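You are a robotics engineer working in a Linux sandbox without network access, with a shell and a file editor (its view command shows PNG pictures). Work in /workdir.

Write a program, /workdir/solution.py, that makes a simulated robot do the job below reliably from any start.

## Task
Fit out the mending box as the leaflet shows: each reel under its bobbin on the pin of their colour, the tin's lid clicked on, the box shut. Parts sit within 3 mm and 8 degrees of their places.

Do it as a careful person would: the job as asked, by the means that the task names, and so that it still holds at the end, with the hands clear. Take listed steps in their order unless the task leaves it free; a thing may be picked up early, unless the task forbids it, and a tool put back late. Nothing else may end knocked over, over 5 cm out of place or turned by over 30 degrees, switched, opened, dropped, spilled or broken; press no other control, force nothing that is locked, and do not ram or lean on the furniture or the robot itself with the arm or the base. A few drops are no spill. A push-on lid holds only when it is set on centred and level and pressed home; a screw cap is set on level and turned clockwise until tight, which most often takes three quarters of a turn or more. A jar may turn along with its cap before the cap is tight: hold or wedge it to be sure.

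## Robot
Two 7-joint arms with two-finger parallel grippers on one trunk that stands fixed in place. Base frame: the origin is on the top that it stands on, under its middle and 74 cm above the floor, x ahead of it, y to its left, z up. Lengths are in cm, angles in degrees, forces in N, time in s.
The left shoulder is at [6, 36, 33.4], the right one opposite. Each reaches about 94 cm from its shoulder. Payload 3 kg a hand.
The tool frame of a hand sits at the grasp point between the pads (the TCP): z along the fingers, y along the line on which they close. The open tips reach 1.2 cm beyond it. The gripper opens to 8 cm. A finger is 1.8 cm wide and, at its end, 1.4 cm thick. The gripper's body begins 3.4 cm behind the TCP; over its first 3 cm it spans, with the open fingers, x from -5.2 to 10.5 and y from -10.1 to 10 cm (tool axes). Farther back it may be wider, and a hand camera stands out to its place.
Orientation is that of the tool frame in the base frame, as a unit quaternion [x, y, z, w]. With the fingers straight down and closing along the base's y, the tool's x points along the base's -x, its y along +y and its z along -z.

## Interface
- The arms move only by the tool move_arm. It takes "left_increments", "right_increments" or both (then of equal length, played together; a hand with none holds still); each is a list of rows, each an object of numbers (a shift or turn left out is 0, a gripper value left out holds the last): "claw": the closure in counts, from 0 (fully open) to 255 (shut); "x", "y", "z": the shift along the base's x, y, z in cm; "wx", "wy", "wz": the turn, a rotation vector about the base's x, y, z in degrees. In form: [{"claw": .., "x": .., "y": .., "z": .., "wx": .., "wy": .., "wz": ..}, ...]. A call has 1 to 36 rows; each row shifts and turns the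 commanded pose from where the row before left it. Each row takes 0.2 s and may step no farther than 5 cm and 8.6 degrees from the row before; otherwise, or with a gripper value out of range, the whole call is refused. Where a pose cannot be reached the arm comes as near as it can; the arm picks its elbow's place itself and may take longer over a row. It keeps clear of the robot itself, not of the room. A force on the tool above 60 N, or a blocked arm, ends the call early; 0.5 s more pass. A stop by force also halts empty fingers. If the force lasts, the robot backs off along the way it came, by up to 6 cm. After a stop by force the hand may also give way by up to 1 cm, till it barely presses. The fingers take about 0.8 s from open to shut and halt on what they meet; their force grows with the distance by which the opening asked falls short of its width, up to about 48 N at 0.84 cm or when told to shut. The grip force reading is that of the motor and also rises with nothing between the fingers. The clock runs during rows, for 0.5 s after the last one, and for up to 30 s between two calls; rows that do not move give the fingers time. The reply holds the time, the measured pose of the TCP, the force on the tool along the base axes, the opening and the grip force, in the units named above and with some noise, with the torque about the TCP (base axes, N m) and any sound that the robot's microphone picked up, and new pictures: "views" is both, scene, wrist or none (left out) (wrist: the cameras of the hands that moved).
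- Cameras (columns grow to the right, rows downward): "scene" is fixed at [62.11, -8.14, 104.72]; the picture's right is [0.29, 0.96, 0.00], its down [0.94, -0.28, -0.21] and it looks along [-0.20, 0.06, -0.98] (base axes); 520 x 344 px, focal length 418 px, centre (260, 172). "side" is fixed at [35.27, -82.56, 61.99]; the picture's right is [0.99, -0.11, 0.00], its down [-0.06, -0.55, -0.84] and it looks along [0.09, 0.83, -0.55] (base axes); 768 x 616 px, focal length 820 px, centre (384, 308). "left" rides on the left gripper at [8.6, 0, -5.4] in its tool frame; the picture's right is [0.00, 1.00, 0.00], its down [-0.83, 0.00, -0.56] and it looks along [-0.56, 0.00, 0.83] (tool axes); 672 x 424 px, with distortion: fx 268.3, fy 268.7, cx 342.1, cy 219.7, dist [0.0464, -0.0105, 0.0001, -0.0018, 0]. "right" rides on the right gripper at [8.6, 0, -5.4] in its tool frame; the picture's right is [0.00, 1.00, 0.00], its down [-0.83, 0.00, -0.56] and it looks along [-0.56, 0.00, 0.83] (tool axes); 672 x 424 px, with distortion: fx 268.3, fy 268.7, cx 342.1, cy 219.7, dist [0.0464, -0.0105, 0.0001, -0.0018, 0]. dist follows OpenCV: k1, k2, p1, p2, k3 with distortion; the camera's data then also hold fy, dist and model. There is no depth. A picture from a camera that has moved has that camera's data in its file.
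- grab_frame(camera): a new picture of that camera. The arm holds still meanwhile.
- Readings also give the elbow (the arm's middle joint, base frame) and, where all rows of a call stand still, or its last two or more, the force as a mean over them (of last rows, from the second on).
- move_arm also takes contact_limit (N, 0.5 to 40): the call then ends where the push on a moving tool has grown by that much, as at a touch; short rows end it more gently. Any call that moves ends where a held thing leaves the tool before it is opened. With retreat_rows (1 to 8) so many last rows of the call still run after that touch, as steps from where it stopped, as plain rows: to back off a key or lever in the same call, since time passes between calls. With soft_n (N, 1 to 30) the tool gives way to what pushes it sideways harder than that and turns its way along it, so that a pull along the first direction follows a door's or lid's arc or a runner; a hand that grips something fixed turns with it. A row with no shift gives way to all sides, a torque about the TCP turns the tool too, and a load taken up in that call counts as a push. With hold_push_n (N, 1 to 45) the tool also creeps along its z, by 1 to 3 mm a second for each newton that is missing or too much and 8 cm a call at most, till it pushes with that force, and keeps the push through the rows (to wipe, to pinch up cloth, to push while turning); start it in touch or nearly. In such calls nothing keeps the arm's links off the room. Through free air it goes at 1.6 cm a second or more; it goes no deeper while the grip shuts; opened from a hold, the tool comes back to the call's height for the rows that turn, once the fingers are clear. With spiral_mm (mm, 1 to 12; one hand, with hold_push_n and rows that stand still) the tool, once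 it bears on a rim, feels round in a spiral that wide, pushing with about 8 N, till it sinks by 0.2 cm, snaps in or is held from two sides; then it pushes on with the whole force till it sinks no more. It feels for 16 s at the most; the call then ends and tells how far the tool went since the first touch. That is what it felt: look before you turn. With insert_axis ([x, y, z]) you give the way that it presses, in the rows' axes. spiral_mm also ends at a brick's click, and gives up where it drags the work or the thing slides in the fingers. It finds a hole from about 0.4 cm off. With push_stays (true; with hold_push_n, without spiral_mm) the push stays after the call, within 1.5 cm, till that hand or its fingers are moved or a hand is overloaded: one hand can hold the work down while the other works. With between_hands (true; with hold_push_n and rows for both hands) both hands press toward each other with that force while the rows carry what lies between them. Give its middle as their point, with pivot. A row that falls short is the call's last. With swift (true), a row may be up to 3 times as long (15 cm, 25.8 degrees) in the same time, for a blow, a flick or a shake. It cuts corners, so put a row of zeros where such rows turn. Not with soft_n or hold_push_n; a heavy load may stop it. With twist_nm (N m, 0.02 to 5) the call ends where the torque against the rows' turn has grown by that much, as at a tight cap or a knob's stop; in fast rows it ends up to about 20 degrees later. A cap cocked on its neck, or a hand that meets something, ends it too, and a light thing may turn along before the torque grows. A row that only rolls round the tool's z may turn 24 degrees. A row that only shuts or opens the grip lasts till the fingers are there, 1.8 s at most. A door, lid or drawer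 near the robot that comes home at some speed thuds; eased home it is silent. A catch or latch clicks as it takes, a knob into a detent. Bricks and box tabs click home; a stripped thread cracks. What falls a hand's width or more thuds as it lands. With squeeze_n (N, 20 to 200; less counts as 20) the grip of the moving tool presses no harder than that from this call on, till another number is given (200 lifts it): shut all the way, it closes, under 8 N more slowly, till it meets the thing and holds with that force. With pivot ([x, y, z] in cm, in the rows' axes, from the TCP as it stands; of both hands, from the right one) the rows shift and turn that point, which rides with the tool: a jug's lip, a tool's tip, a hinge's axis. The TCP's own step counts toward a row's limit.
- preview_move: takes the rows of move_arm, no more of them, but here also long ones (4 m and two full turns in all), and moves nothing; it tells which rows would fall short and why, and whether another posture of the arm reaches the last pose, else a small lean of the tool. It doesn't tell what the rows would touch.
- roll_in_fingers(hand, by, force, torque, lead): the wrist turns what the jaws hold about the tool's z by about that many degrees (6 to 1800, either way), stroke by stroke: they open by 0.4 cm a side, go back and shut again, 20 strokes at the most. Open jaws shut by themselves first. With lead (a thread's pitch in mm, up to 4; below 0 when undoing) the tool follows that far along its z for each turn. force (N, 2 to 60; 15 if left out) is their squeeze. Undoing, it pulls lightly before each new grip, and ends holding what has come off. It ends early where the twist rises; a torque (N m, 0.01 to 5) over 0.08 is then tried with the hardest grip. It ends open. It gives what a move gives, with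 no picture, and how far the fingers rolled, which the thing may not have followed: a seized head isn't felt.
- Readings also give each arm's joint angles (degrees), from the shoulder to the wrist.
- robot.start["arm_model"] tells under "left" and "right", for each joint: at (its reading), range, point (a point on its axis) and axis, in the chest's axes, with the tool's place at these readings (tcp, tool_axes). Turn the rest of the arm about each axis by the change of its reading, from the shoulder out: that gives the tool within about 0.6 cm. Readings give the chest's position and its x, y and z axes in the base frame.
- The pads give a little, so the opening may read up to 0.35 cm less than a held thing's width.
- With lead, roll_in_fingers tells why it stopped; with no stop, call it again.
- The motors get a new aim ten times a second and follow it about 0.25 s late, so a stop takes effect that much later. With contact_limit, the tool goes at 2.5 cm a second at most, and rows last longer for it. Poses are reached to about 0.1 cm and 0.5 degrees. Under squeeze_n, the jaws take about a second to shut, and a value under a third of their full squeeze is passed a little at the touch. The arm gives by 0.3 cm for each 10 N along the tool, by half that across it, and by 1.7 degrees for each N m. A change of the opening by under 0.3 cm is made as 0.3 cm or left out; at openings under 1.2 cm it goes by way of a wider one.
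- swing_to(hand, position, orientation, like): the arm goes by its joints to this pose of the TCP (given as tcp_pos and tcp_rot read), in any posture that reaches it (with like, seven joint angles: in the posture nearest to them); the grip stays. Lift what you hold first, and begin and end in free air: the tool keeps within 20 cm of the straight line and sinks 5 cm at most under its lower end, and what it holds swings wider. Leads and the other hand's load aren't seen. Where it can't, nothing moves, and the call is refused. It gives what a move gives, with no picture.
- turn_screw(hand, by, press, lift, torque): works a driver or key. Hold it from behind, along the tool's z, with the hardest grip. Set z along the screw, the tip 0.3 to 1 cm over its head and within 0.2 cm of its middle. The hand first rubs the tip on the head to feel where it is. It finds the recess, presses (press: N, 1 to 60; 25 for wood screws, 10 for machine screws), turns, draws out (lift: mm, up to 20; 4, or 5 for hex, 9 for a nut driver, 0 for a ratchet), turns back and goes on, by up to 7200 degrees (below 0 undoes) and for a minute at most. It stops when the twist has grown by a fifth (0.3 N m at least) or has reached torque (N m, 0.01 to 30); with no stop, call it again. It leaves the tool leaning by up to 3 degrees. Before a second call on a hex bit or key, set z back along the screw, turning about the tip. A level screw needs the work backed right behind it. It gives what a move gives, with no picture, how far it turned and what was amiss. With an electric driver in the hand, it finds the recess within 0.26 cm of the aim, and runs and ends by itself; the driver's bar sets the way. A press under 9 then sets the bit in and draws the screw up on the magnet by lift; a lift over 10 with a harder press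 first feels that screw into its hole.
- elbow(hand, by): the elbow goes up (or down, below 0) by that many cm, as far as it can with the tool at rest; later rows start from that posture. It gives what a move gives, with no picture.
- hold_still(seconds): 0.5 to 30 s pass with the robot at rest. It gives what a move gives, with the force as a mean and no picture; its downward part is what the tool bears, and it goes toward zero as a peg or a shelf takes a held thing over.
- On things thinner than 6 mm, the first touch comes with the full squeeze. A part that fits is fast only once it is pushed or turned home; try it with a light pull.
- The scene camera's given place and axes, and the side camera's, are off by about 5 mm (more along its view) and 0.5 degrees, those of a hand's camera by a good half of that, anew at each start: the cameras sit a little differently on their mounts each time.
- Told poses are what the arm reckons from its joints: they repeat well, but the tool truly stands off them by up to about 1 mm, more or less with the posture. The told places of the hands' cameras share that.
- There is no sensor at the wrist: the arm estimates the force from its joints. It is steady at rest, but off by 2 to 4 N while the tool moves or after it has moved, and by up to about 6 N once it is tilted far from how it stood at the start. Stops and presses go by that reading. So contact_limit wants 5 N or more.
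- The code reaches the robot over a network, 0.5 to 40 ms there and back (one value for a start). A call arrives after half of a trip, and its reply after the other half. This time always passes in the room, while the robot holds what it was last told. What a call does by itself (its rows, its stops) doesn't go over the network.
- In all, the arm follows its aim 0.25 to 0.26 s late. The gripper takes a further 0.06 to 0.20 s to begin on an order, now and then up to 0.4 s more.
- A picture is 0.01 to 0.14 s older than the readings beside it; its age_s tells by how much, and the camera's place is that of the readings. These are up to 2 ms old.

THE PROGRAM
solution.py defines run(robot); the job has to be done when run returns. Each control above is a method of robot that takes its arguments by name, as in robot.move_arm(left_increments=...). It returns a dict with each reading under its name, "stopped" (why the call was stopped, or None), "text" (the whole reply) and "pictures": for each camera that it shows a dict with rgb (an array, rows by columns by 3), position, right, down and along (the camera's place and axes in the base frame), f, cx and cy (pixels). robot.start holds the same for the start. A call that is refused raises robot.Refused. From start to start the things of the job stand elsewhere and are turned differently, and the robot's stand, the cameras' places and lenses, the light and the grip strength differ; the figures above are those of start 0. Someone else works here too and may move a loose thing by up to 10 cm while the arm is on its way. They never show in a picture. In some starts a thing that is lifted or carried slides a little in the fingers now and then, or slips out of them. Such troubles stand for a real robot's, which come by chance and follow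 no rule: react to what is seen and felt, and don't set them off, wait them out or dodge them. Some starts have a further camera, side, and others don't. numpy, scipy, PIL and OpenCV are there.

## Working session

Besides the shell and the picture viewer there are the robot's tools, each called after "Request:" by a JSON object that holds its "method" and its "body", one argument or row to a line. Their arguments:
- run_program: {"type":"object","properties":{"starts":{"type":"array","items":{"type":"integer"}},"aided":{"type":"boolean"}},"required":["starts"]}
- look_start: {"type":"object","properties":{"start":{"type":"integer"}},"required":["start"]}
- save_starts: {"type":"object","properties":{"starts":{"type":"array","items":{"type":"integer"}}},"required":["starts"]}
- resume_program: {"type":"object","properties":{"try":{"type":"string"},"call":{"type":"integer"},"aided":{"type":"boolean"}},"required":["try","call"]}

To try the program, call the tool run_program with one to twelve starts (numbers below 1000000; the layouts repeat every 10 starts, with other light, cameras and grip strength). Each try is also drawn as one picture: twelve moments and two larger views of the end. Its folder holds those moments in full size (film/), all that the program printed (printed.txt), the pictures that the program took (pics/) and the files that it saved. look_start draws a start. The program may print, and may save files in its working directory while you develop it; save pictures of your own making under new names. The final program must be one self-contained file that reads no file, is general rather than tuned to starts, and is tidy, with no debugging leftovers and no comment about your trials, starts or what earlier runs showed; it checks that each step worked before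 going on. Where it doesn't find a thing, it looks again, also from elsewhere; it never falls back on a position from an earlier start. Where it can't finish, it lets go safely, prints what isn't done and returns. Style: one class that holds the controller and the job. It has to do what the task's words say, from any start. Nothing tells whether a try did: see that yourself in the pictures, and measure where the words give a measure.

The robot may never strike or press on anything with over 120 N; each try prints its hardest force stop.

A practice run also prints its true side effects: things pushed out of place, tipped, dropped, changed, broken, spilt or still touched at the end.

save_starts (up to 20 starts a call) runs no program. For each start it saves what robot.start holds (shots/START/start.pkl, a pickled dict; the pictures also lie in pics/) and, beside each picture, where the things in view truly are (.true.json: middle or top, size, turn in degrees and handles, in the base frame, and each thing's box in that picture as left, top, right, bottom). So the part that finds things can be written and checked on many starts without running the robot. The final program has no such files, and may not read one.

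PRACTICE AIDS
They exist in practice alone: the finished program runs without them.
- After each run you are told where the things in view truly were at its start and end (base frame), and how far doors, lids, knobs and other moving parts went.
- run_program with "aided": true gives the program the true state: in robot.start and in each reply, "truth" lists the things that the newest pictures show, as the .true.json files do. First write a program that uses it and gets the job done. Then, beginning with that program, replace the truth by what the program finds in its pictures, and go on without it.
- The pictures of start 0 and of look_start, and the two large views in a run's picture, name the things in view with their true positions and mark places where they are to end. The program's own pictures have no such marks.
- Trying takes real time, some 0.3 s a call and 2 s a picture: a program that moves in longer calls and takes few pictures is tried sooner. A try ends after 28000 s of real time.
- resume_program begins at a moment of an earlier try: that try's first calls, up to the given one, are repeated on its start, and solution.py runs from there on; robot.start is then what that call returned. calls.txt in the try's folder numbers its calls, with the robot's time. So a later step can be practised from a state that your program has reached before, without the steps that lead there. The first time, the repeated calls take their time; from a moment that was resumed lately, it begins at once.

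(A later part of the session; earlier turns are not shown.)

```bash
cd /workdir && cat src/a_geometry.py src/b_shapes.py
```

```text
"""Fit out the mending box as its leaflet shows, and shut it.

Every thing of the kit has a small model: its edges, its colours and the space
that it takes up. The models are fitted to the hand camera's pictures to find a
thing, to see how it sits in the fingers, and to check it in its place.
Lengths are in cm, angles in degrees, forces in N; poses are 4 x 4 matrices.
"""
from types import SimpleNamespace as Record

import cv2
import numpy as np
from scipy.optimize import least_squares
from scipy.spatial.transform import Rotation

UP = np.array([0.0, 0.0, 1.0])
FINGERS_DOWN = np.diag([-1.0, 1.0, -1.0, 1.0])


# ---------------------------------------------------------------- geometry

def rotation(vector):
    return cv2.Rodrigues(np.radians(np.asarray(vector, float)))[0]


def rotation_vector(matrix):
    return Rotation.from_matrix(matrix[:3, :3]).as_rotvec(degrees=True)


def frame(x=0.0, y=0.0, z=0.0, yaw=0.0, lean=(0, 0, 0)):
    pose = np.eye(4)
    pose[:3, :3] = rotation(UP * yaw) @ rotation(lean)
    pose[:3, 3] = x, y, z
    return pose


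def inverse(pose):
    return np.linalg.inv(pose)


def carry(pose, points):
    return np.asarray(points, float) @ pose[:3, :3].T + pose[:3, 3]


def unit(vectors):
    vectors = np.asarray(vectors, float)
    return vectors / (np.linalg.norm(vectors, axis=-1, keepdims=True) + 1e-12)


def wrap(angle, period=360.0):
    return (angle + period / 2) % period - period / 2


def yaw_of(pose):
    """The part of a pose's turn that is about the vertical."""
    return np.degrees(np.arctan2(pose[1, 0] - pose[0, 1], pose[0, 0] + pose[1, 1]))


def tilt_of(pose):
    return np.degrees(np.arccos(np.clip(pose[2, 2], -1, 1)))


def raised(pose, by):
    return frame(z=by) @ pose


def nudged(pose, step, pivot=(0, 0, 0)):
    """Shift by step[:3] and turn by step[3:] about the body's own point `pivot`."""
    centre = carry(pose, pivot)
    change = np.eye(4)
    change[:3, :3] = rotation(step[3:])
    change[:3, 3] = centre + step[:3] - change[:3, :3] @ centre
    return change @ pose


def nudged_all(poses, steps, pivot):
    """Like `nudged`, for many poses or many steps at once."""
    centres = poses[..., :3, :3] @ pivot + poses[..., :3, 3]
    changes = np.tile(np.eye(4), (len(steps), 1, 1))
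    changes[:, :3, :3] = Rotation.from_rotvec(steps[:, 3:], degrees=True).as_matrix()
    changes[:, :3, 3] = centres + steps[:, :3] - (changes[:, :3, :3] @ centres[..., None])[..., 0]
    return changes @ poses


def changed(record, **fields):
    return Record(**{**vars(record), **fields})


def grid(*axes):
    return np.stack(np.meshgrid(*axes, indexing="ij"), -1).reshape(-1, len(axes)).astype(float)


def span(reach, step):
    count = int(np.ceil(reach / step))
    return np.linspace(-reach, reach, 2 * count + 1)


def brick(x, y, z0, z1, half_x, half_y):
    return Record(pose=frame(x, y, (z0 + z1) / 2), round=False,
                  half=np.array([half_x, half_y, (z1 - z0) / 2]))


def drum(x, y, z0, z1, radius):
    block = brick(x, y, z0, z1, radius, radius)
    block.round = True
    return block


def blocks_at(pose, blocks):
    return [Record(pose=pose @ b.pose, half=b.half, round=b.round) for b in blocks]


def top_of(block):
    return block.pose[2, 3] + abs(block.pose[2, :3]) @ block.half


def distance_to(points, blocks):
    """Signed distance of each point from the nearest block."""
    nearest = np.full(np.shape(points)[:-1], 99.0)
    for block in blocks:
        local = np.abs((points - block.pose[:3, 3]) @ block.pose[:3, :3])
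        if block.round:
            local = np.stack([np.hypot(local[..., 0], local[..., 1]), local[..., 2]], -1)
        beyond = local - block.half[-local.shape[-1]:]
        gap = np.linalg.norm(np.maximum(beyond, 0), axis=-1) + np.minimum(beyond.max(-1), 0)
        nearest = np.minimum(nearest, gap)
    return nearest


def free_way(eye, points, blocks, margin):
    """The share of the way from the eye to each point that lies before the first block, grown by the margin."""
    share = np.ones(len(points))
    for block in blocks:
        start = (eye - block.pose[:3, 3]) @ block.pose[:3, :3]
        way = (points - eye) @ block.pose[:3, :3] + 1e-9
        half = np.maximum(block.half + margin, 0.01)
        enter = ((-np.sign(way) * half - start) / way).max(1)
        leave = ((np.sign(way) * half - start) / way).min(1)
        if block.round:
            a, b = (way[:, :2] ** 2).sum(1), way[:, :2] @ start[:2]
            root = np.sqrt(np.maximum(b * b - a * (start[:2] @ start[:2] - half[0] ** 2), 0))
            enter, leave = np.maximum(enter, (-b - root) / a), np.minimum(leave, (-b + root) / a)
        share = np.where(np.maximum(enter, 0) < leave, np.minimum(share, enter), share)
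    return share


# ------------------------------------------------------------------ models

# Range of hue, range of saturation and least brightness. A pixel may have several names.
# Steel has no brightness of its own: it only has to stand out from its ground.
COLOURS = {
    "red": (-20, 14, 0.38, 1, 0.12), "orange": (13, 45, 0.4, 1, 0.3), "yellow": (40, 72, 0.42, 1, 0.2),
    "green": (95, 165, 0.25, 1, 0.1), "teal": (160, 203, 0.2, 1, 0.12), "blue": (202, 245, 0.38, 1, 0.12),
    "purple": (275, 352, 0.22, 1, 0.14), "wood": (20, 66, 0.12, 0.72, 0.18), "cream": (25, 85, 0.1, 0.58, 0.25),
    "brown": (2, 42, 0.25, 1, 0.08), "ply": (22, 55, 0.26, 0.72, 0.15), "pale": (0, 360, 0, 0.42, 0.45),
    "steel": (0, 360, 0, 0.3, None),
}
BIT = {name: 1 << i for i, name in enumerate(COLOURS)}


# An edge is a run of rows: point, tangent, the normals of its two faces, and
# whether it is a crease (1) or shows only where it forms the silhouette (0).
def edge_rows(points, tangent, one, other, crease):
    parts = [np.broadcast_to(unit(v), points.shape) for v in (tangent, one, other)]
    return np.hstack([points, *parts, np.full((len(points), 1), float(crease))])


def straight(a, b, one=UP, other=UP, step=0.6):
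    a, b = np.array(a, float), np.array(b, float)
    count = max(3, int(np.linalg.norm(b - a) / step))
    return edge_rows(a + (np.arange(count)[:, None] + 0.5) / count * (b - a), b - a, one, other, 1)


def radials(count, phase=0.0):
    angles = (np.arange(count) + phase) * 2 * np.pi / count
    return np.c_[np.cos(angles), np.sin(angles), np.zeros(count)]


def hoop(x, y, z, radius, one=(0, 1), other=(0, 1), crease=1):
    """A level circle; its faces' normals are given as (outward, upward)."""
    out = radials(int(16 + 16 * radius))
    return edge_rows([x, y, z] + radius * out, np.cross(UP, out),
                     one[0] * out + one[1] * UP, other[0] * out + other[1] * UP, crease)


def border(half_x, half_y, z, one=(0, 1), other=(0, 1)):
    """A level rectangle; its faces' normals are given as (outward, upward)."""
    runs = []
    for out in radials(4):
        ends = [(out + side * np.cross(UP, out)) * [half_x, half_y, 0] + z * UP for side in (-1, 1)]
        runs.append(straight(*ends, one[0] * out + one[1] * UP, other[0] * out + other[1] * UP))
    return np.vstack(runs)


# A patch of colour is a run of rows: point, normal and the colour's bit.
def patch(points, normal, colour):
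    bits = sum(BIT[name] for name in colour.split())
    return np.c_[points, np.broadcast_to(normal, points.shape), np.full(len(points), bits)]


def disc(x, y, z, radius, colour):
    return patch([x, y, z] + 0.7 * radius * radials(8), UP, colour)


def make_shape(edges, patches, blocks, key, symmetry):
    """`key` is the colour that a search starts from; `symmetry` is 0 for round things."""
    edges, patches = np.vstack(edges), np.vstack(patches)
    low, high = edges[:, :3].min(0), edges[:, :3].max(0)
    anchor = patches[patches[:, 6].astype(int) & BIT[key] > 0, :3].mean(0)
    return Record(edges=edges, patches=patches, blocks=blocks, key=BIT[key], anchor=anchor,
                  symmetry=symmetry, middle=(low + high) / 2, half=(high - low) / 2, height=high[2])


def turned(key, profile, drums):
    """A round thing from its profile, foot to top: (radius, height, crease, colour up to the next)."""
    corners = np.array([p[:2] for p in profile], float)
    runs = np.diff(corners, axis=0)
    normals = unit(runs[:, ::-1] * [1, -1])
    edges, patches = [], []
    for i, (radius, z, crease, colour) in enumerate(profile):
        before, after = normals[max(i - 1, 0)], normals[min(i, len(runs) - 1)]
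        if radius > 0:
            edges.append(hoop(0, 0, z, radius, before, after, crease))
        if i == len(runs):
            break
        length = np.linalg.norm(runs[i])
        if abs(after[0]) > 0.3 and length > 0.3:
            out = radials(72)
            faces = [after[0] * radials(72, side) + after[1] * UP for side in (-0.5, 0.5)]
            for share in np.linspace(0, 1, int(length / 0.25) + 2)[1:-1]:
                r, h = corners[i] + share * runs[i]
                edges.append(edge_rows(r * out + h * UP, runs[i][0] * out + runs[i][1] * UP, *faces, 0))
        if colour:
            for k, share in enumerate(np.linspace(0, 1, int(length / 0.7) + 3)[1:-1]):
                r, h = corners[i] + share * runs[i]
                out = radials(12, k / 2)
                patches.append(patch(r * out + h * UP, after[0] * out + after[1] * UP, colour))
    return make_shape(edges, patches, [drum(0, 0, *d) for d in drums], key, 0)


def reel_shape(colour):
    return turned(colour, [(0.4, 0, 1, "wood"), (1.25, 0, 1, ""), (1.25, 0.3, 0, ""), (1.19, 0.3, 1, colour),
                           (1.19, 3.3, 0, ""), (1.25, 3.3, 1, ""), (1.24, 3.6, 1, "wood"), (0.4, 3.6, 1, "")],
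                  [(0, 3.6, 1.22)])


def bobbin_shape(colour):
    return turned(colour, [(0.3, 0, 1, ""), (0.45, 0, 1, colour), (0.9, 0, 1, ""), (1.04, 0.03, 1, colour),
                           (1.04, 1.2, 1, ""), (0.9, 1.23, 1, colour), (0.45, 1.23, 1, ""), (0.3, 1.23, 1, "")],
                  [(0, 1.2, 1.05)])


def divider_shape(half, notches, notch_z):
    """A board 3 cm high and 0.4 cm thick, with notches from its middle to the height notch_z."""
    edges, patches = [], []
    for side in (-1, 1):
        y, face, end = 0.2 * side, (0, side, 0), (side, 0, 0)
        for z, way in ((0, -UP), (3, UP)):
            gaps = [x + d for x in notches for d in (-0.35, 0.35)] if z == notch_z else []
            stops = [0.1 - half, *gaps, half - 0.1]
            for a, b in zip(stops[::2], stops[1::2]):
                edges.append(straight((a, y, z), (b, y, z), way, face, 0.4))
        for x in (-half, half):
            edges.append(straight((x, y, 0.3), (x, y, 2.7), face, (x, 0, 0), 0.3))
        for x in notches:
            for d in (-0.23, 0.23):
                edges.append(straight((x + d, y, 1.5), (x + d, y, 0.3 + 0.8 * notch_z), face, face, 0.3))
        patches.append(patch(grid(span(half - 0.5, 1.3), [y], [1, 2.4]), face, "ply cream"))
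        patches.append(patch(grid([half * side], [0], [1.5]), end, "ply"))
    patches.append(patch(grid(span(half - 0.5, 2.6), [0], [3]), UP, "ply pale"))
    return make_shape(edges, patches, [brick(0, 0, 0, 3, half, 0.2)], "ply", 180)


def lid_shape():
    knob = turned("wood", [(1.5, 4.25, 1, "wood"), (1.5, 5.31, 1, ""), (1.2, 5.6, 1, "wood pale"), (0, 5.6, 0, "")],
                  [(3.15, 5.31, 1.5)])
    edges = [border(12.8, 8.3, 3.15, other=(1, 0)), border(12.8, 8.3, 0, (1, 0), (0, -1)), knob.edges]
    top = patch(grid([-11.8, -8, -4.5, 4.5, 8, 11.8], [-7.3, -3.5, 3.5, 7.3], [3.15]), UP, "brown")
    return make_shape(edges, [top, top, knob.patches], [brick(0, 0, 0, 3.15, 12.8, 8.3)] + knob.blocks, "wood", 180)


# The box's frame is in the middle of its floor, with the pins on the side of +y.
PINS = {"red": -9.9, "yellow": -6.3, "green": 6.3, "blue": 9.9}
SEATS = {"purple": (-8.1, 2.41), "teal": (0.0, 2.41), "orange": (8.1, 2.51)}
ROW = 3.85
PEG_X, WAX_X, CROSSING_X = -1.8, 1.7, 4.0
PIN_TOP, LIP_TOP, WALL_TOP, BOX_FOOT = 4.9, 3.4, 2.7, -0.52


def box_shape():
    edges = [border(12, 7.5, 0.02), border(12, 7.5, WALL_TOP, (-1, 0), (-1, 0)), border(12, 7.5, LIP_TOP),
             border(12.22, 7.72, LIP_TOP), border(12.8, 8.3, WALL_TOP)]
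    patches = [patch(grid([-10.5, -5.5, -2, 2, 5.5, 10.5], [0.8], [0]), UP, "pale")]
    blocks = [drum(PEG_X, ROW, 0, 1.4, 0.6), drum(WAX_X, ROW, 0, 0.5, 1.57)]
    edges += [hoop(WAX_X, ROW, 0.49, r) for r in (1.41, 1.57)]
    for colour, x in PINS.items():
        edges.append(hoop(x, ROW, 0.02, 1.545))
        patches.append(disc(x, ROW, 0.02, 1.545, colour))
        blocks.append(drum(x, ROW, 0, PIN_TOP, 0.35))
    for colour, (x, radius) in SEATS.items():
        edges += [hoop(x, -ROW, 0.495, r) for r in (radius, radius - 0.14)]
        patches.append(disc(x, -ROW, 0.5, radius, colour))
        blocks.append(drum(x, -ROW, 0, 0.5, radius))
    for side in (-1, 1):
        blocks += [brick(12.4 * side, 0, BOX_FOOT, WALL_TOP, 0.4, 8.3), brick(12.17 * side, 0, 0, LIP_TOP, 0.17, 7.85),
                   brick(0, 7.9 * side, BOX_FOOT, WALL_TOP, 12.8, 0.4), brick(0, 7.67 * side, 0, LIP_TOP, 12.35, 0.17)]
        for d in (-0.46, 0.46):
            blocks.append(brick(11.75 * side, d, 0, 2.4, 0.25, 0.23))
            blocks += [brick(x + d, 7.25 * side, 0, 2.4, 0.23, 0.25) for x in (-CROSSING_X, CROSSING_X)]
    return make_shape(edges, patches, blocks, "teal", 360)


BOX = box_shape()
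BOX_LID = lid_shape()
DIVIDER_FEET = [brick(x, y, 0, 0.8, 0.7, 0.25) for x in (-5.5, 5.5) for y in (-0.5, 0.5)]
THIMBLE = turned("steel", [(0.78, 0, 1, ""), (0.92, 0, 1, ""), (0.97, 0.65, 1, ""), (0.93, 1.6, 1, ""),
                           (0.86, 2.01, 1, "steel"), (0, 2.3, 0, "")], [(0, 2.05, 0.92)])
WAX = turned("cream", [(0, 0, 0, "pale"), (1.1, 0, 1, ""), (1.25, 0.13, 1, "cream"), (1.25, 1.61, 1, ""),
                       (1.07, 1.8, 1, "pale"), (0, 1.8, 0, "")], [(0.1, 1.65, 1.25), (0, 1.8, 1.07)])
CUSHION = turned("purple", [(0, 0, 0, "wood"), (2.0, 0, 0, ""), (2.11, 0.08, 1, "wood"), (2.09, 1.41, 1, ""),
                            (2.15, 1.85, 0, "purple"), (2.08, 2.3, 0, "purple"), (1.85, 2.8, 0, "purple"),
                            (1.15, 3.3, 0, "purple"), (0, 3.5, 0, "")], [(0, 2.2, 2.12), (0, 2.8, 1.8), (0, 3.3, 1.1)])
TIN = turned("teal", [(0, 0, 0, "teal"), (2.0, 0, 0, ""), (2.1, 0.12, 1, "teal"), (2.1, 1.65, 1, ""),
                      (1.95, 1.66, 0, ""), (1.95, 2.23, 1, ""), (1.81, 2.31, 1, ""), (1.45, 2.35, 0, "pale"),
                      (0.95, 2.35, 0, ""), (0.55, 2.35, 1, "pale"), (0.25, 2.35, 0, "")],
             [(0, 1.65, 2.1), (0, 2.25, 1.95)])
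TAPE = turned("orange", [(0, 0, 0, "orange"), (2.0, 0, 1, ""), (2.2, 0.22, 1, "orange"), (2.2, 1.62, 1, ""),
                         (2.0, 1.81, 1, "orange"), (0.7, 1.83, 1, "pale"), (0, 1.83, 0, "")],
              [(0.2, 1.65, 2.2), (0, 1.8, 2.0)])
TIN_LID = turned("teal", [(0, 0, 0, "teal"), (2.28, 0, 1, "teal"), (2.28, 0.85, 0, ""), (2.18, 1.02, 1, "teal"),
                          (0, 1.02, 0, "")], [(0, 0.95, 2.28)])


# The hand's frame is at the grasp point, z up the fingers, x the way that its camera looks.
FINGER_TIP = 1.2


def finger_blocks(width):
    blocks = []
    for side in (-1, 1):
        shank = brick(0, 0, -1.3, 1.3, 1.15, 0.5)
        shank.pose = frame(0, side * (width / 2 + 1.6), 1.6, lean=(-36 * side, 0, 0))
        blocks += [brick(0, side * (width / 2 + 0.7), -FINGER_TIP, 0.8, 1.2, 0.7), shank]
    return blocks


def finger_points(width):
    """Points on the outsides of the fingers."""
    profile = [(0, -1.2), (0.45, -1.2), (0.9, -1.2), (1.35, -1.2), (1.38, -0.7), (1.4, -0.2), (1.45, 0.2),
               (1.55, 0.6), (1.75, 1.0), (2.0, 1.4), (2.2, 1.8), (2.45, 2.2), (2.6, 2.8), (2.65, 3.4)]
    return np.array([(x, side * (width / 2 + y), z) for y, z in profile for side in (-1, 1) for x in span(0.95, 0.5)])


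PALM_POINTS = np.vstack([grid(span(2.4, 0.6), span(10, 0.6), [3.4]), grid([3, 4, 5.2], span(2.4, 0.8), [4]),
                         grid([-3.2, 3.2], span(10.4, 2), [6, 10]), grid([-10.5, -9.2, -8, -6.8], span(2.2, 1.1), [4.2]),
                         grid([-12.2], span(2.2, 1.1), [7, 9]), grid([-5, 5], [-5, 5], [16, 22, 28])])
# The lines between the black pads and the white fingers, with the hand fully open.
PAD_LINES = np.vstack([straight(a, b, step=0.1) for y in (-4.77, 4.77) for a, b in
                       (((-1.139, y, 0.5), (-1.139, y, -0.6)), ((-1.0, y, 0.669), (0.7, y, 0.669)))])


def grips(thing):
    """The ways to take a thing: the hand's pose in its frame before and after the pads square it, and the width.

    A grip whose drawback is under 1 lets the thing go straight into the box.
    """
    def grip(pose, drawback, width=thing.width, roll=0):
        skew = frame(z=-0.6, lean=(roll, 0, 0)) @ frame(z=0.6)
        return Record(pose=pose @ skew, squared=pose, width=width, drawback=drawback + abs(roll) / 14)

    x, _, z = thing.grip
    if thing.board:
        along = [(frame(yaw=yaw) @ frame(x + shift), abs(shift) / 1.9) for yaw in (0, 180) for shift in (0, -2, 2, -4)]
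        return ([grip(at @ frame(z=z), drawback, roll=roll) for at, drawback in along for roll in span(45, 15)]
                + [grip(at @ frame(z=1.5, lean=(side, 0, 0)) @ frame(z=lift), 2 + lift + drawback / 4, 3.0, roll)
                   for at, drawback in along for side, lift, roll in grid([-90, 90], [0.6, 1.08], span(24, 12))])
    if thing.shape.symmetry:
        return [grip(frame(z=z, yaw=yaw), 0) for yaw in (-90, 90)]
    yaws, waist = range(0, 360, 10), thing.shape.blocks[0].pose[2, 3]
    pitches = [pitch for pitch in range(-180, 180, 5) if abs(pitch) > 5 and tilt_of(thing.pose) > 5]
    from_above = [grip(frame(z=z + lift, yaw=yaw), 3 * lift) for yaw, lift in grid(yaws, [0, 0.3])]
    aslant = [grip(frame(z=waist, yaw=yaw, lean=(0, pitch, 0)) @ frame(z=lift), 1 + abs(pitch) / 20 + lift)
              for yaw, pitch, lift in grid(yaws, pitches, [0.3, 0.6, 0.9])]
    by_the_ends = [grip(frame(*thing.shape.middle, yaw, (90, 0, 0)) @ frame(z=lift), 7 + lift, thing.shape.height)
                   for yaw, lift in grid(yaws, [0.4, 1.1])]
    return from_above + aslant + by_the_ends


def kit():
    """The things to fit, in the leaflet's order.

    home: its pose in the box. grip: the usual grasp point in its own frame. entry: how far above
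    its home it first meets what guides it. snug: from how far above its home it may be pushed.
    """
    def thing(name, shape, home, grip, width, entry, snug):
        return Record(name=name, shape=shape, home=home, grip=grip, width=width, entry=entry, snug=snug,
                      board="divider" in name, two_faced=any(word in name for word in ("reel", "bobbin", "wax", "tin's")),
                      pose=None, berth=None, lost=True, done=False)

    def seat(colour, z=0.02):
        return frame(SEATS[colour][0], -ROW, z)

    long, short = divider_shape(11.95, [-CROSSING_X, CROSSING_X], 3), divider_shape(7.45, [0], 0)
    return [
        thing("long divider", long, frame(), (0, 0, 2.6), 0.4, LIP_TOP, 1.8),
        *[thing(f"{which} short divider", short, frame(x, yaw=90), (-1.7, 0, 2.6), 0.4, LIP_TOP, 1.8)
          for which, x in (("first", -CROSSING_X), ("second", CROSSING_X))],
        *[thing(f"{colour} reel", reel_shape(colour), frame(x, ROW, 0.02), (0, 0, 3.0), 2.5, PIN_TOP, 0)
          for colour, x in PINS.items()],
        *[thing(f"{colour} bobbin", bobbin_shape(colour), frame(x, ROW, 3.62), (0, 0, 1.35), 2.1, PIN_TOP - 3.6, 0)
          for colour, x in PINS.items()],
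        thing("thimble", THIMBLE, frame(PEG_X, ROW), (0, 0, 1.85), 1.85, 1.4, 0),
        thing("wax cake", WAX, frame(WAX_X, ROW, 0.02), (0, 0, 1.9), 2.5, 0.5, 0),
        thing("pincushion", CUSHION, seat("purple"), (0, 0, 1.9), 4.3, 0.5, 0),
        thing("button tin", TIN, seat("teal"), (0, 0, 1.9), 4.2, 0.5, 0),
        thing("tape measure", TAPE, seat("orange"), (0, 0, 1.9), 4.4, 0.5, 0),
        thing("tin's lid", TIN_LID, seat("teal", 1.64), (0, 0, 1.35), 4.57, 0.75, 0.45),
        thing("box's lid", BOX_LID, frame(z=WALL_TOP), (0, 0, 4.75), 3.0, LIP_TOP - WALL_TOP, 0.45)]
```

```bash
cd /workdir && cat src/c_vision.py
```

```text
# ------------------------------------------------------------------ vision

def camera_pose(picture):
    left, _, right = np.linalg.svd(np.array([picture[k] for k in ("right", "down", "along")], float).T)
    pose = frame(*picture["position"])
    pose[:3, :3] = left @ right
    return pose


def make_view(picture, pose, blocks=()):
    """A picture with its camera, its colour names, its edge directions and what stands before it."""
    image = np.asarray(picture["rgb"], np.float32)
    smooth = cv2.GaussianBlur(image, (0, 0), 0.7)
    hue, saturation, value = cv2.split(cv2.cvtColor(smooth / 255, cv2.COLOR_RGB2HSV))
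    names = np.zeros(hue.shape, np.int32)
    ground = cv2.medianBlur(np.uint8(255 * value.clip(0, 1)), 101) / 255
    for name, (h0, h1, s0, s1, darkest) in COLOURS.items():
        lit = abs(value - ground) > 0.04 + 0.2 * ground if darkest is None else value >= darkest
        names += BIT[name] * (((hue - h0) % 360 <= h1 - h0) & (saturation >= s0) & (saturation <= s1) & lit)
    gx, gy = cv2.Scharr(smooth, -1, 1, 0) / 32, cv2.Scharr(smooth, -1, 0, 1) / 32
    xx, xy, yy = (gx * gx).sum(2), (gx * gy).sum(2), (gy * gy).sum(2)
    grain = max(9.0, 6 * float(np.percentile(xx + yy, 30)))
    level = cv2.dilate(xx + yy, np.ones((3, 3), np.uint8)) + grain
    return Record(image=image, names=names, lines={0: np.dstack([xx - yy, 2 * xy]) / level[..., None]},
                  grain=np.sqrt(grain), pose=pose, blocks=list(blocks), depth=np.full((1, 1), np.inf),
                  focal=np.array([picture["f"], picture.get("fy", picture["f"])], float),
                  centre=np.array([picture["cx"], picture["cy"]], float),
                  dist=np.array(picture.get("dist", np.zeros(5)), float))


def project(view, points, pose=None):
    pose = view.pose if pose is None else pose
    local = (points - pose[:3, 3]) @ pose[:3, :3]
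    depth = np.maximum(local[..., 2], 0.05)
    x, y = np.clip(local[..., 0] / depth, -3, 3), np.clip(local[..., 1] / depth, -3, 3)
    k1, k2, p1, p2, k3 = view.dist
    r2 = np.minimum(x * x + y * y, 4)
    gain = 1 + r2 * (k1 + r2 * (k2 + r2 * k3))
    bent = [x * gain + 2 * p1 * x * y + p2 * (r2 + 2 * x * x), y * gain + p1 * (r2 + 2 * y * y) + 2 * p2 * x * y]
    return np.stack(bent, -1) * view.focal + view.centre


def rays(view, pixels):
    lens = np.array([[view.focal[0], 0, view.centre[0]], [0, view.focal[1], view.centre[1]], [0, 0, 1]])
    flat = cv2.undistortPoints(np.array(pixels, float).reshape(-1, 1, 2), lens, view.dist)[:, 0]
    return unit(np.c_[flat, np.ones(len(flat))]) @ view.pose[:3, :3].T


def on_level(view, pixels, z):
    """Where the pixels' rays meet the level z."""
    ways = rays(view, pixels)
    return view.pose[:3, 3] + ways * (z - view.pose[2, 3]) / np.minimum(ways[:, 2:], -1e-3)


def with_depth(view, blocks):
    """The view with, for every third pixel, the distance to the first of the blocks."""
    rows, columns = (np.arange(0, size, 3) for size in view.names.shape)
    eye = view.pose[:3, 3]
    depth = 100 * free_way(eye, eye + 100 * rays(view, grid(rows, columns)[:, ::-1]), view.blocks + blocks, 0)
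    return changed(view, depth=depth.reshape(len(rows), -1))


def in_picture(view, pixels, rim=4):
    rows, columns = view.names.shape
    return np.all((pixels > rim) & (pixels < [columns - 1 - rim, rows - 1 - rim]), axis=-1)


def pixel_values(image, pixels):
    whole = np.rint(pixels).astype(int)
    return image[whole[..., 1].clip(0, image.shape[0] - 1), whole[..., 0].clip(0, image.shape[1] - 1)]


def in_sight(view, shape, pose, points, blocks):
    """Which of a shape's own points are in the picture with nothing before them."""
    eye, world = view.pose[:3, 3], carry(pose, points)
    free = (free_way(carry(inverse(pose), eye), points, shape.blocks, -0.09),
            free_way(eye, world, view.blocks, -0.1), free_way(eye, world, blocks, 0.03))
    return in_picture(view, project(view, world)) & (np.min(free, axis=0) == 1)


def outline(view, shape, pose, blocks=()):
    """The edge rows of a shape that the view shows."""
    rows = shape.edges
    sight = unit(carry(inverse(pose), view.pose[:3, 3]) - rows[:, :3])
    one, other = (sight * rows[:, 6:9]).sum(1) > 0, (sight * rows[:, 9:12]).sum(1) > 0
    rows = rows[np.where(rows[:, 12] > 0, one | other, one ^ other) & (abs((sight * rows[:, 3:6]).sum(1)) < 0.97)]
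    return rows[in_sight(view, shape, pose, rows[:, :3], blocks)]


def without_edges_of(view, known):
    """The view with the edges of the known things, given as shapes and poses, rubbed out."""
    lines = view.lines[0].copy()
    for shape, pose in known:
        rows = outline(view, shape, pose)
        ends = project(view, carry(pose, rows[:, None, :3] + [[-0.3], [0.3]] * rows[:, None, 3:6]))
        cv2.polylines(lines, list(np.int32(ends.round())), False, 0, 4)
    return changed(view, lines={0: lines})


def carry_all(poses, points):
    return points @ poses[:, :3, :3].transpose(0, 2, 1) + poses[:, None, :3, 3]


def edge_pixels(view, rows, poses):
    """The pixels of edge rows under each of the poses, and the edges' directions there."""
    pixels = project(view, carry_all(poses, rows[:, :3]))
    return pixels, unit(project(view, carry_all(poses, rows[:, :3] + 0.01 * rows[:, 3:6])) - pixels)


def agreement(view, pixels, way, blur):
    """From -1 to 1, how clearly the picture has an edge along `way` at each pixel."""
    if blur not in view.lines:
        view.lines[blur] = cv2.GaussianBlur(view.lines[0], (0, 0), blur)
    lines = pixel_values(view.lines[blur], pixels) * in_picture(view, pixels, 1)[..., None]
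    return lines[..., 0] * (way[..., 1] ** 2 - way[..., 0] ** 2) - lines[..., 1] * 2 * way[..., 0] * way[..., 1]


def edge_scores(view, rows, poses, blur=0):
    """For each pose, how well the rows lie on the picture's edges; all directions count alike."""
    if len(rows) == 0:
        return np.zeros(len(poses))
    parallel = (abs(rows[:, 3:6] @ rows[:, 3:6].T) > 0.9).sum(1)
    return np.average(agreement(view, *edge_pixels(view, rows, poses), blur), axis=1, weights=1 / (parallel + 10))


def colour_scores(views, patches, poses):
    """For each pose, the share of the patches in sight that show their colour."""
    points = carry_all(poses, patches[:, :3])
    normals = patches[:, 3:6] @ poses[:, :3, :3].transpose(0, 2, 1)
    right = seen = turned_to = 0
    for view in views:
        pixels, sight = project(view, points), view.pose[:3, 3] - points
        distance = np.linalg.norm(sight, axis=2)
        facing = np.clip((sight * normals).sum(2) / distance - 0.05, 0, 0.4)
        weight = facing * in_picture(view, pixels, 0) * (distance < pixel_values(view.depth, pixels / 3))
        right += (weight * (pixel_values(view.names, pixels) & patches[:, 6].astype(int) > 0)).sum(1)
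        seen, turned_to = seen + weight.sum(1), turned_to + facing.sum(1)
    return right / np.maximum(seen, 0.6 / np.sqrt(len(views)) * turned_to + 1e-6)


def trace(view, rows, pose, reach):
    """For each edge row the picture's edge within `reach` pixels: model points, pixels and normals."""
    if len(rows) == 0:
        return Record(points=np.zeros((0, 3)), pixels=np.zeros((0, 2)), normals=np.zeros((0, 2)))
    pixels, way = (part[0] for part in edge_pixels(view, rows, pose[None]))
    normals = way[:, ::-1] * [-1, 1]
    steps = span(reach + 1, 0.25)
    profile = 0
    for aside in (-1, 0, 1):
        at = np.float32((pixels + aside * way)[:, None] + steps[:, None] * normals[:, None])
        profile += cv2.remap(view.image, at[..., 0], at[..., 1], cv2.INTER_CUBIC, borderMode=cv2.BORDER_REPLICATE) / 3
    slope, steps = np.linalg.norm(profile[:, 6:] - profile[:, :-6], axis=2), steps[4:-4]
    before, here, after = slope[:, :-2], slope[:, 1:-1], slope[:, 2:]
    merit = np.sqrt(here) * np.exp(-(steps / reach) ** 2) * (here >= before) * (here > after) * (here > 2 * view.grain)
    best = np.arange(len(rows)), merit.argmax(1)
    offset = steps[best[1]] + 0.125 * (before - after)[best] / np.minimum((before - 2 * here + after)[best], -1e-6)
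    found = merit[best] > 0
    return Record(points=rows[found, :3], pixels=(pixels + offset[:, None] * normals)[found], normals=normals[found])


def misses(view, traced, pose, camera=None):
    return ((project(view, carry(pose, traced.points), camera) - traced.pixels) * traced.normals).sum(1)


def fit(views, shape, pose, slack, blocks=(), axes=np.eye(3), reaches=(3, 2, 1.5)):
    """Draw a shape's outline onto the pictures' edges.

    `slack` tells how far the pose is expected to shift along, and turn about, the given axes.
    """
    basis = np.kron(np.eye(2), axes) * slack
    basis = basis[:, np.asarray(slack) > 0]
    change = np.zeros(basis.shape[1])

    def posed(values):
        return nudged(pose, basis @ values, shape.middle)

    def errors(values, traces):
        trial = posed(values)
        return np.concatenate([misses(view, traced, trial) for view, traced in zip(views, traces)])

    for reach in reaches:
        now = posed(change)
        traces = [trace(view, outline(view, shape, now, blocks), now, reach) for view in views]
        for _ in range(3):
            error = errors(change, traces)
            slopes = np.array([errors(change + d, traces) - error for d in 1e-3 * np.eye(len(change))]) / 1e-3
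            weighted = slopes / (1 + (4 * error / reach) ** 2)
            change = change - np.linalg.solve(weighted @ slopes.T + np.eye(len(change)), weighted @ error + change)
    return posed(change)


def judge(views, shape, pose, blocks=()):
    """A sighting: the pose, and from 0 to 1 how well its edges and colours agree with the pictures."""
    marks, weights, seen = [], [], 0
    for view in views:
        rows = outline(view, shape, pose, blocks)
        patches = shape.patches[in_sight(view, shape, pose, shape.patches[:, :3], blocks)]
        marks.append([edge_scores(view, rows, pose[None])[0], colour_scores([view], patches, pose[None])[0]])
        weights.append((len(rows) / np.linalg.norm(view.pose[:3, 3] - pose[:3, 3])) ** 2 + 1e-9)
        seen += len(rows)
    edges, colours = np.average(marks, axis=0, weights=weights) * [min(1, seen / 20), 1]
    return Record(pose=pose, edges=edges, colours=colours, score=max(edges, 0) * colours, seen=seen)


def best_of(views, shape, pose, poses, blur, blocks=()):
    """Of some poses near a given one, the one that fits the edges best."""
    scores = 0
    for view in views:
        rows = outline(view, shape, pose, blocks)
        scores += len(rows) * edge_scores(view, rows[::1 + len(rows) // 150], poses, blur)
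    return poses[scores.argmax()]


def home_in(view, shape, pose, blocks=(), height=0.1):
    """Refine the rough pose of a thing at rest whose height is known to within `height`."""
    middle = carry(pose, shape.middle)
    sight = middle - view.pose[:3, 3]
    pixel = np.linalg.norm(sight) / view.focal[0]
    turns = bool(shape.symmetry) or abs(pose[2, 2]) < 0.99
    degree = np.degrees(1 / shape.half.max())
    stages = [(max(0.6, 3 * pixel), 2 * pixel, 2), (2 * pixel, 0.7 * pixel, 0.7)]
    if shape.half[1] > 5:
        stages.insert(0, (2.5, 4 * pixel, 3))
    for reach, step, blur in stages:
        yaws = span(reach * degree, step * degree) if turns else [0]
        steps = grid(span(reach, step), span(reach, step), [0], [0], [0], yaws)
        pose = best_of([view], shape, pose, nudged_all(pose, steps, shape.middle), blur, blocks)
        if height > 0.15:
            steps = np.outer(span(height, 0.1), np.r_[sight / sight[2], 0, 0, 0])
            pose = best_of([view], shape, pose, nudged_all(pose, steps, shape.middle), blur, blocks)
    return judge([view], shape, fit([view], shape, pose, (1, 1, height / 3, 0, 0, 10 * turns), blocks), blocks)


def search(view, shape, rests, near, radius, blocks=(), height=0.1, count=4):
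    """Sightings of a shape within `radius` of `near`, best first.

    `rests` are the poses, on the vertical through the origin, in which it may lie.
    """
    pixels = np.argwhere(view.names[::2, ::2] & shape.key)[:, ::-1] * 2
    if len(pixels) == 0:
        return []
    poses, scores, seeds = [], [], {}
    for rest in rests:
        anchor = carry(rest, shape.anchor)
        level = round(anchor[2], 1)
        if level not in seeds:
            seeds[level] = seed_places(on_level(view, pixels, level)[:, :2], near[:2], radius + np.hypot(*anchor[:2]),
                                       0 if shape.symmetry else shape.half[0])
        trials = np.tile(rest, (len(seeds[level]), 1, 1))
        trials[:, :2, 3] += seeds[level] - anchor[:2]
        if len(trials):
            trials = trials[colour_scores([view], shape.patches[::5], trials) > 0.4]
        if len(trials):
            edges, spills = rim_scores(view, shape, trials)
            poses.append(trials)
            scores.append(colour_scores([view], shape.patches, trials) + 1.5 * edges - 0.3 * spills)
    if not poses:
        return []
    poses, scores = np.vstack(poses), np.concatenate(scores)
    middles = carry_all(poses, shape.middle[None])[:, 0]
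    leaders, sightings = np.argsort(-scores)[:3000], []
    poses, middles, scores = poses[leaders], middles[leaders], scores[leaders] - overlaps(shape, poses[leaders], blocks)
    while len(sightings) < count and scores.max() > 0.2:
        best = scores.argmax()
        sightings.append(home_in(view, shape, poses[best], blocks, height))
        scores[np.linalg.norm(middles - middles[best], axis=1) < 1.0] = 0
    return sorted(sightings, key=lambda sighting: -sighting.score)


def identify(views, shape, rests, near, radius, blocks):
    """The sightings from each view, checked against all the views and clear of the blocks, best first."""
    sightings = []
    for view in views:
        for sighting in search(view, shape, rests, near, radius, blocks, count=6):
            if sighting.score > 0.2:
                pose = fit(views, shape, sighting.pose, (1, 1, 0.03, 0, 0, 5 * bool(shape.symmetry)), blocks)
                gaps = distance_to(carry(pose, shape.edges[:, :3]), blocks)
                if gaps.min() > -0.25 and np.median(gaps) > 0.15:
                    sightings.append(judge(views, shape, pose, blocks))
    return sorted(sightings, key=lambda sighting: -sighting.score)


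def scatter(shape, poses, spread, dice):
    """The poses, each shifted and turned at random so that the shape's rim moves by about `spread`."""
    levers = np.sqrt((shape.half ** 2).sum() - shape.half ** 2)
    steps = dice.normal(0, spread, (len(poses), 6)) * dice.random((len(poses), 1))
    turns = np.degrees(steps[:, 3:] / levers) * [1, 1, bool(shape.symmetry)]
    return nudged_all(poses, np.c_[steps[:, :3], (poses[:, :3, :3] @ turns[..., None])[..., 0]], shape.middle)


def polish(views, shape, pose, blocks, spread=0.4):
    """Refine, in all six ways, a pose that may be off by about `spread`."""
    dice = np.random.default_rng(0)
    blocks = [block for block in blocks if distance_to(pose[:3, 3], [block]) < shape.half.max() + 7]
    for reach in np.geomspace(spread, 0.12, int(3 + 7 * spread)):
        poses = scatter(shape, np.tile(pose, (250, 1, 1)), reach, dice)
        pose = best_of(views, shape, pose, poses, min(round(0.5 + 4 * reach, 1), 4), blocks)
    return judge(views, shape, fit(views, shape, pose, (0.3, 0.3, 0.3, 8, 8, 8), blocks), blocks)


def overlaps(shape, poses, blocks):
    """For each pose, how deep the shape lies in the blocks."""
    points = shape.edges[::1 + len(shape.edges) // 16, :3]
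    core = shape.half.min() - distance_to(carry_all(poses, shape.middle[None]), blocks)
    return np.c_[-distance_to(carry_all(poses, points), blocks), core - 0.5].max(1).clip(0)


def colour_votes(view, shape, places, level):
    """For each place, how strongly the view shows a patch of the shape's key colour there.

    Wood is everywhere, so for a board it counts only where the ground at `level` lies behind the place.
    """
    pixels, sight = project(view, places), places - view.pose[:3, 3]
    beyond = pixel_values(view.depth, pixels / 3) / np.linalg.norm(sight, axis=1)
    key = np.float32(view.names & shape.key > 0)
    votes = pixel_values(key * (2.2 - cv2.blur(key, (int(45 * shape.half[0]),) * 2)) - 0.6, pixels)
    if shape.key & BIT["ply"]:
        votes = np.where(abs(view.pose[2, 3] + beyond * sight[:, 2] - level - 0.4) < 0.7, votes, votes.clip(None, 0.15))
    return votes * (beyond > 1) * in_picture(view, pixels)


def hunt(views, shape, near, turns, blocks, solids, count=24):
    """Sightings of a thing that may lie at any height near a place on the ground, turned anyhow.

    Poses are drawn where the views show its key colour, bred by colour and silhouette, and judged by their edges.
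    """
    dice, views = np.random.default_rng(0), [with_depth(view, blocks) for view in views]
    places = near + grid(span(20, 0.5), span(20, 0.5), np.arange(0, 6 + shape.height, 0.5))
    odds = (sum(colour_votes(view, shape, places, near[2]) for view in views) - 1).clip(0, 2) ** 2 + 1e-9
    poses = dice.choice(turns, 60000)
    poses[:, :3, 3] = dice.choice(places, len(poses), p=odds / odds.sum()) - poses[:, :3, :3] @ shape.anchor
    poses[:, :3, 3] += dice.uniform(-0.3, 0.3, (len(poses), 3))
    poses = poses[np.argsort(-colour_scores(views, shape.patches[::5], poses))[:12000]]
    size = np.sqrt(shape.half.max())
    blur = round(1.7 * size)
    for kept, spread in ((300, 0.6), (150, 0.5), (60, 0.4), (40, 0.3), (count, 0)):
        edges, spills = np.mean([rim_scores(view, shape, poses, blur) for view in views], axis=0)
        scores = colour_scores(views, shape.patches, poses) + blur * edges - 0.4 * spills - 0.5 * overlaps(shape, poses, solids)
        marks = np.c_[carry_all(poses, shape.middle[None])[:, 0] / size, 1.5 * poses[:, :3, 2],
                      size * poses[:, :3, 0] * bool(shape.symmetry)]
        leaders = []
        for _ in range(kept):
            leaders.append(scores.argmax())
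            apart = marks - marks[leaders[-1]]
            scores -= (np.linalg.norm(apart, axis=1) < 1) + 0.03 * (np.linalg.norm(apart[:, :3], axis=1) < 1.5)
        poses = poses[leaders]
        if spread:
            poses = np.vstack([poses, scatter(shape, np.repeat(poses, 4000 // kept, axis=0), spread * size, dice)])
    return [polish(views, shape, pose, blocks, 0.35 * size) for pose in poses]


def likeliest(sightings, shape, solids):
    """The best of some sightings, marked down for how little shows of it and how deep it lies in the solids."""
    depths = overlaps(shape, np.array([sighting.pose for sighting in sightings]), solids)
    marked = [changed(s, score=s.score * min(1, s.seen / 200) ** 0.5 * np.clip(1.5 - 2 * depth, 0, 1))
              for s, depth in zip(sightings, depths)]
    return max(marked, key=lambda sighting: sighting.score)


def seed_places(points, near, radius, grow, step=0.35):
    """The nodes of a grid within `radius` of `near` that lie within `grow` of any of the points."""
    half = int((radius + grow) / step) + 1
    cells = np.rint((points - near) / step).astype(int)
    cells = cells[np.abs(cells).max(1) <= half] + half
    marks = np.zeros((2 * half + 1,) * 2, np.uint8)
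    marks[cells[:, 0], cells[:, 1]] = 1
    marks = cv2.dilate(marks, cv2.getStructuringElement(cv2.MORPH_ELLIPSE, (2 * int(grow / step) + 3,) * 2))
    offsets = (np.argwhere(marks) - half) * step
    return near + offsets[np.linalg.norm(offsets, axis=1) <= radius]


def rim_scores(view, shape, poses, blur=2):
    """For each pose, how well its silhouette lies on edges, and how much key colour spills beyond it."""
    creases = shape.edges[shape.edges[:, 5] == 0, :3]
    pixels = project(view, carry_all(poses, creases[::1 + len(creases) // 90]))
    ways = radials(16)[:, :2]
    rim = np.take_along_axis(pixels, (pixels @ ways.T).argmax(1)[..., None], axis=1)
    distance = np.linalg.norm(carry_all(poses, shape.middle[None]) - view.pose[:3, 3], axis=2)
    beyond = pixel_values(view.names, rim + 0.55 * view.focal[0] / distance[..., None] * ways)
    chords = np.roll(rim, 1, axis=1) - rim
    on_rim = rim + np.multiply.outer([0.2, 0.5, 0.8], chords)
    edges = agreement(view, on_rim, unit(chords), blur) * (distance < pixel_values(view.depth, on_rim / 3) + shape.half[0] / 3)
    return (np.average(edges.mean(0), axis=1, weights=np.linalg.norm(chords, axis=2) + 1e-6),
            (beyond & shape.key > 0).mean(1))
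```

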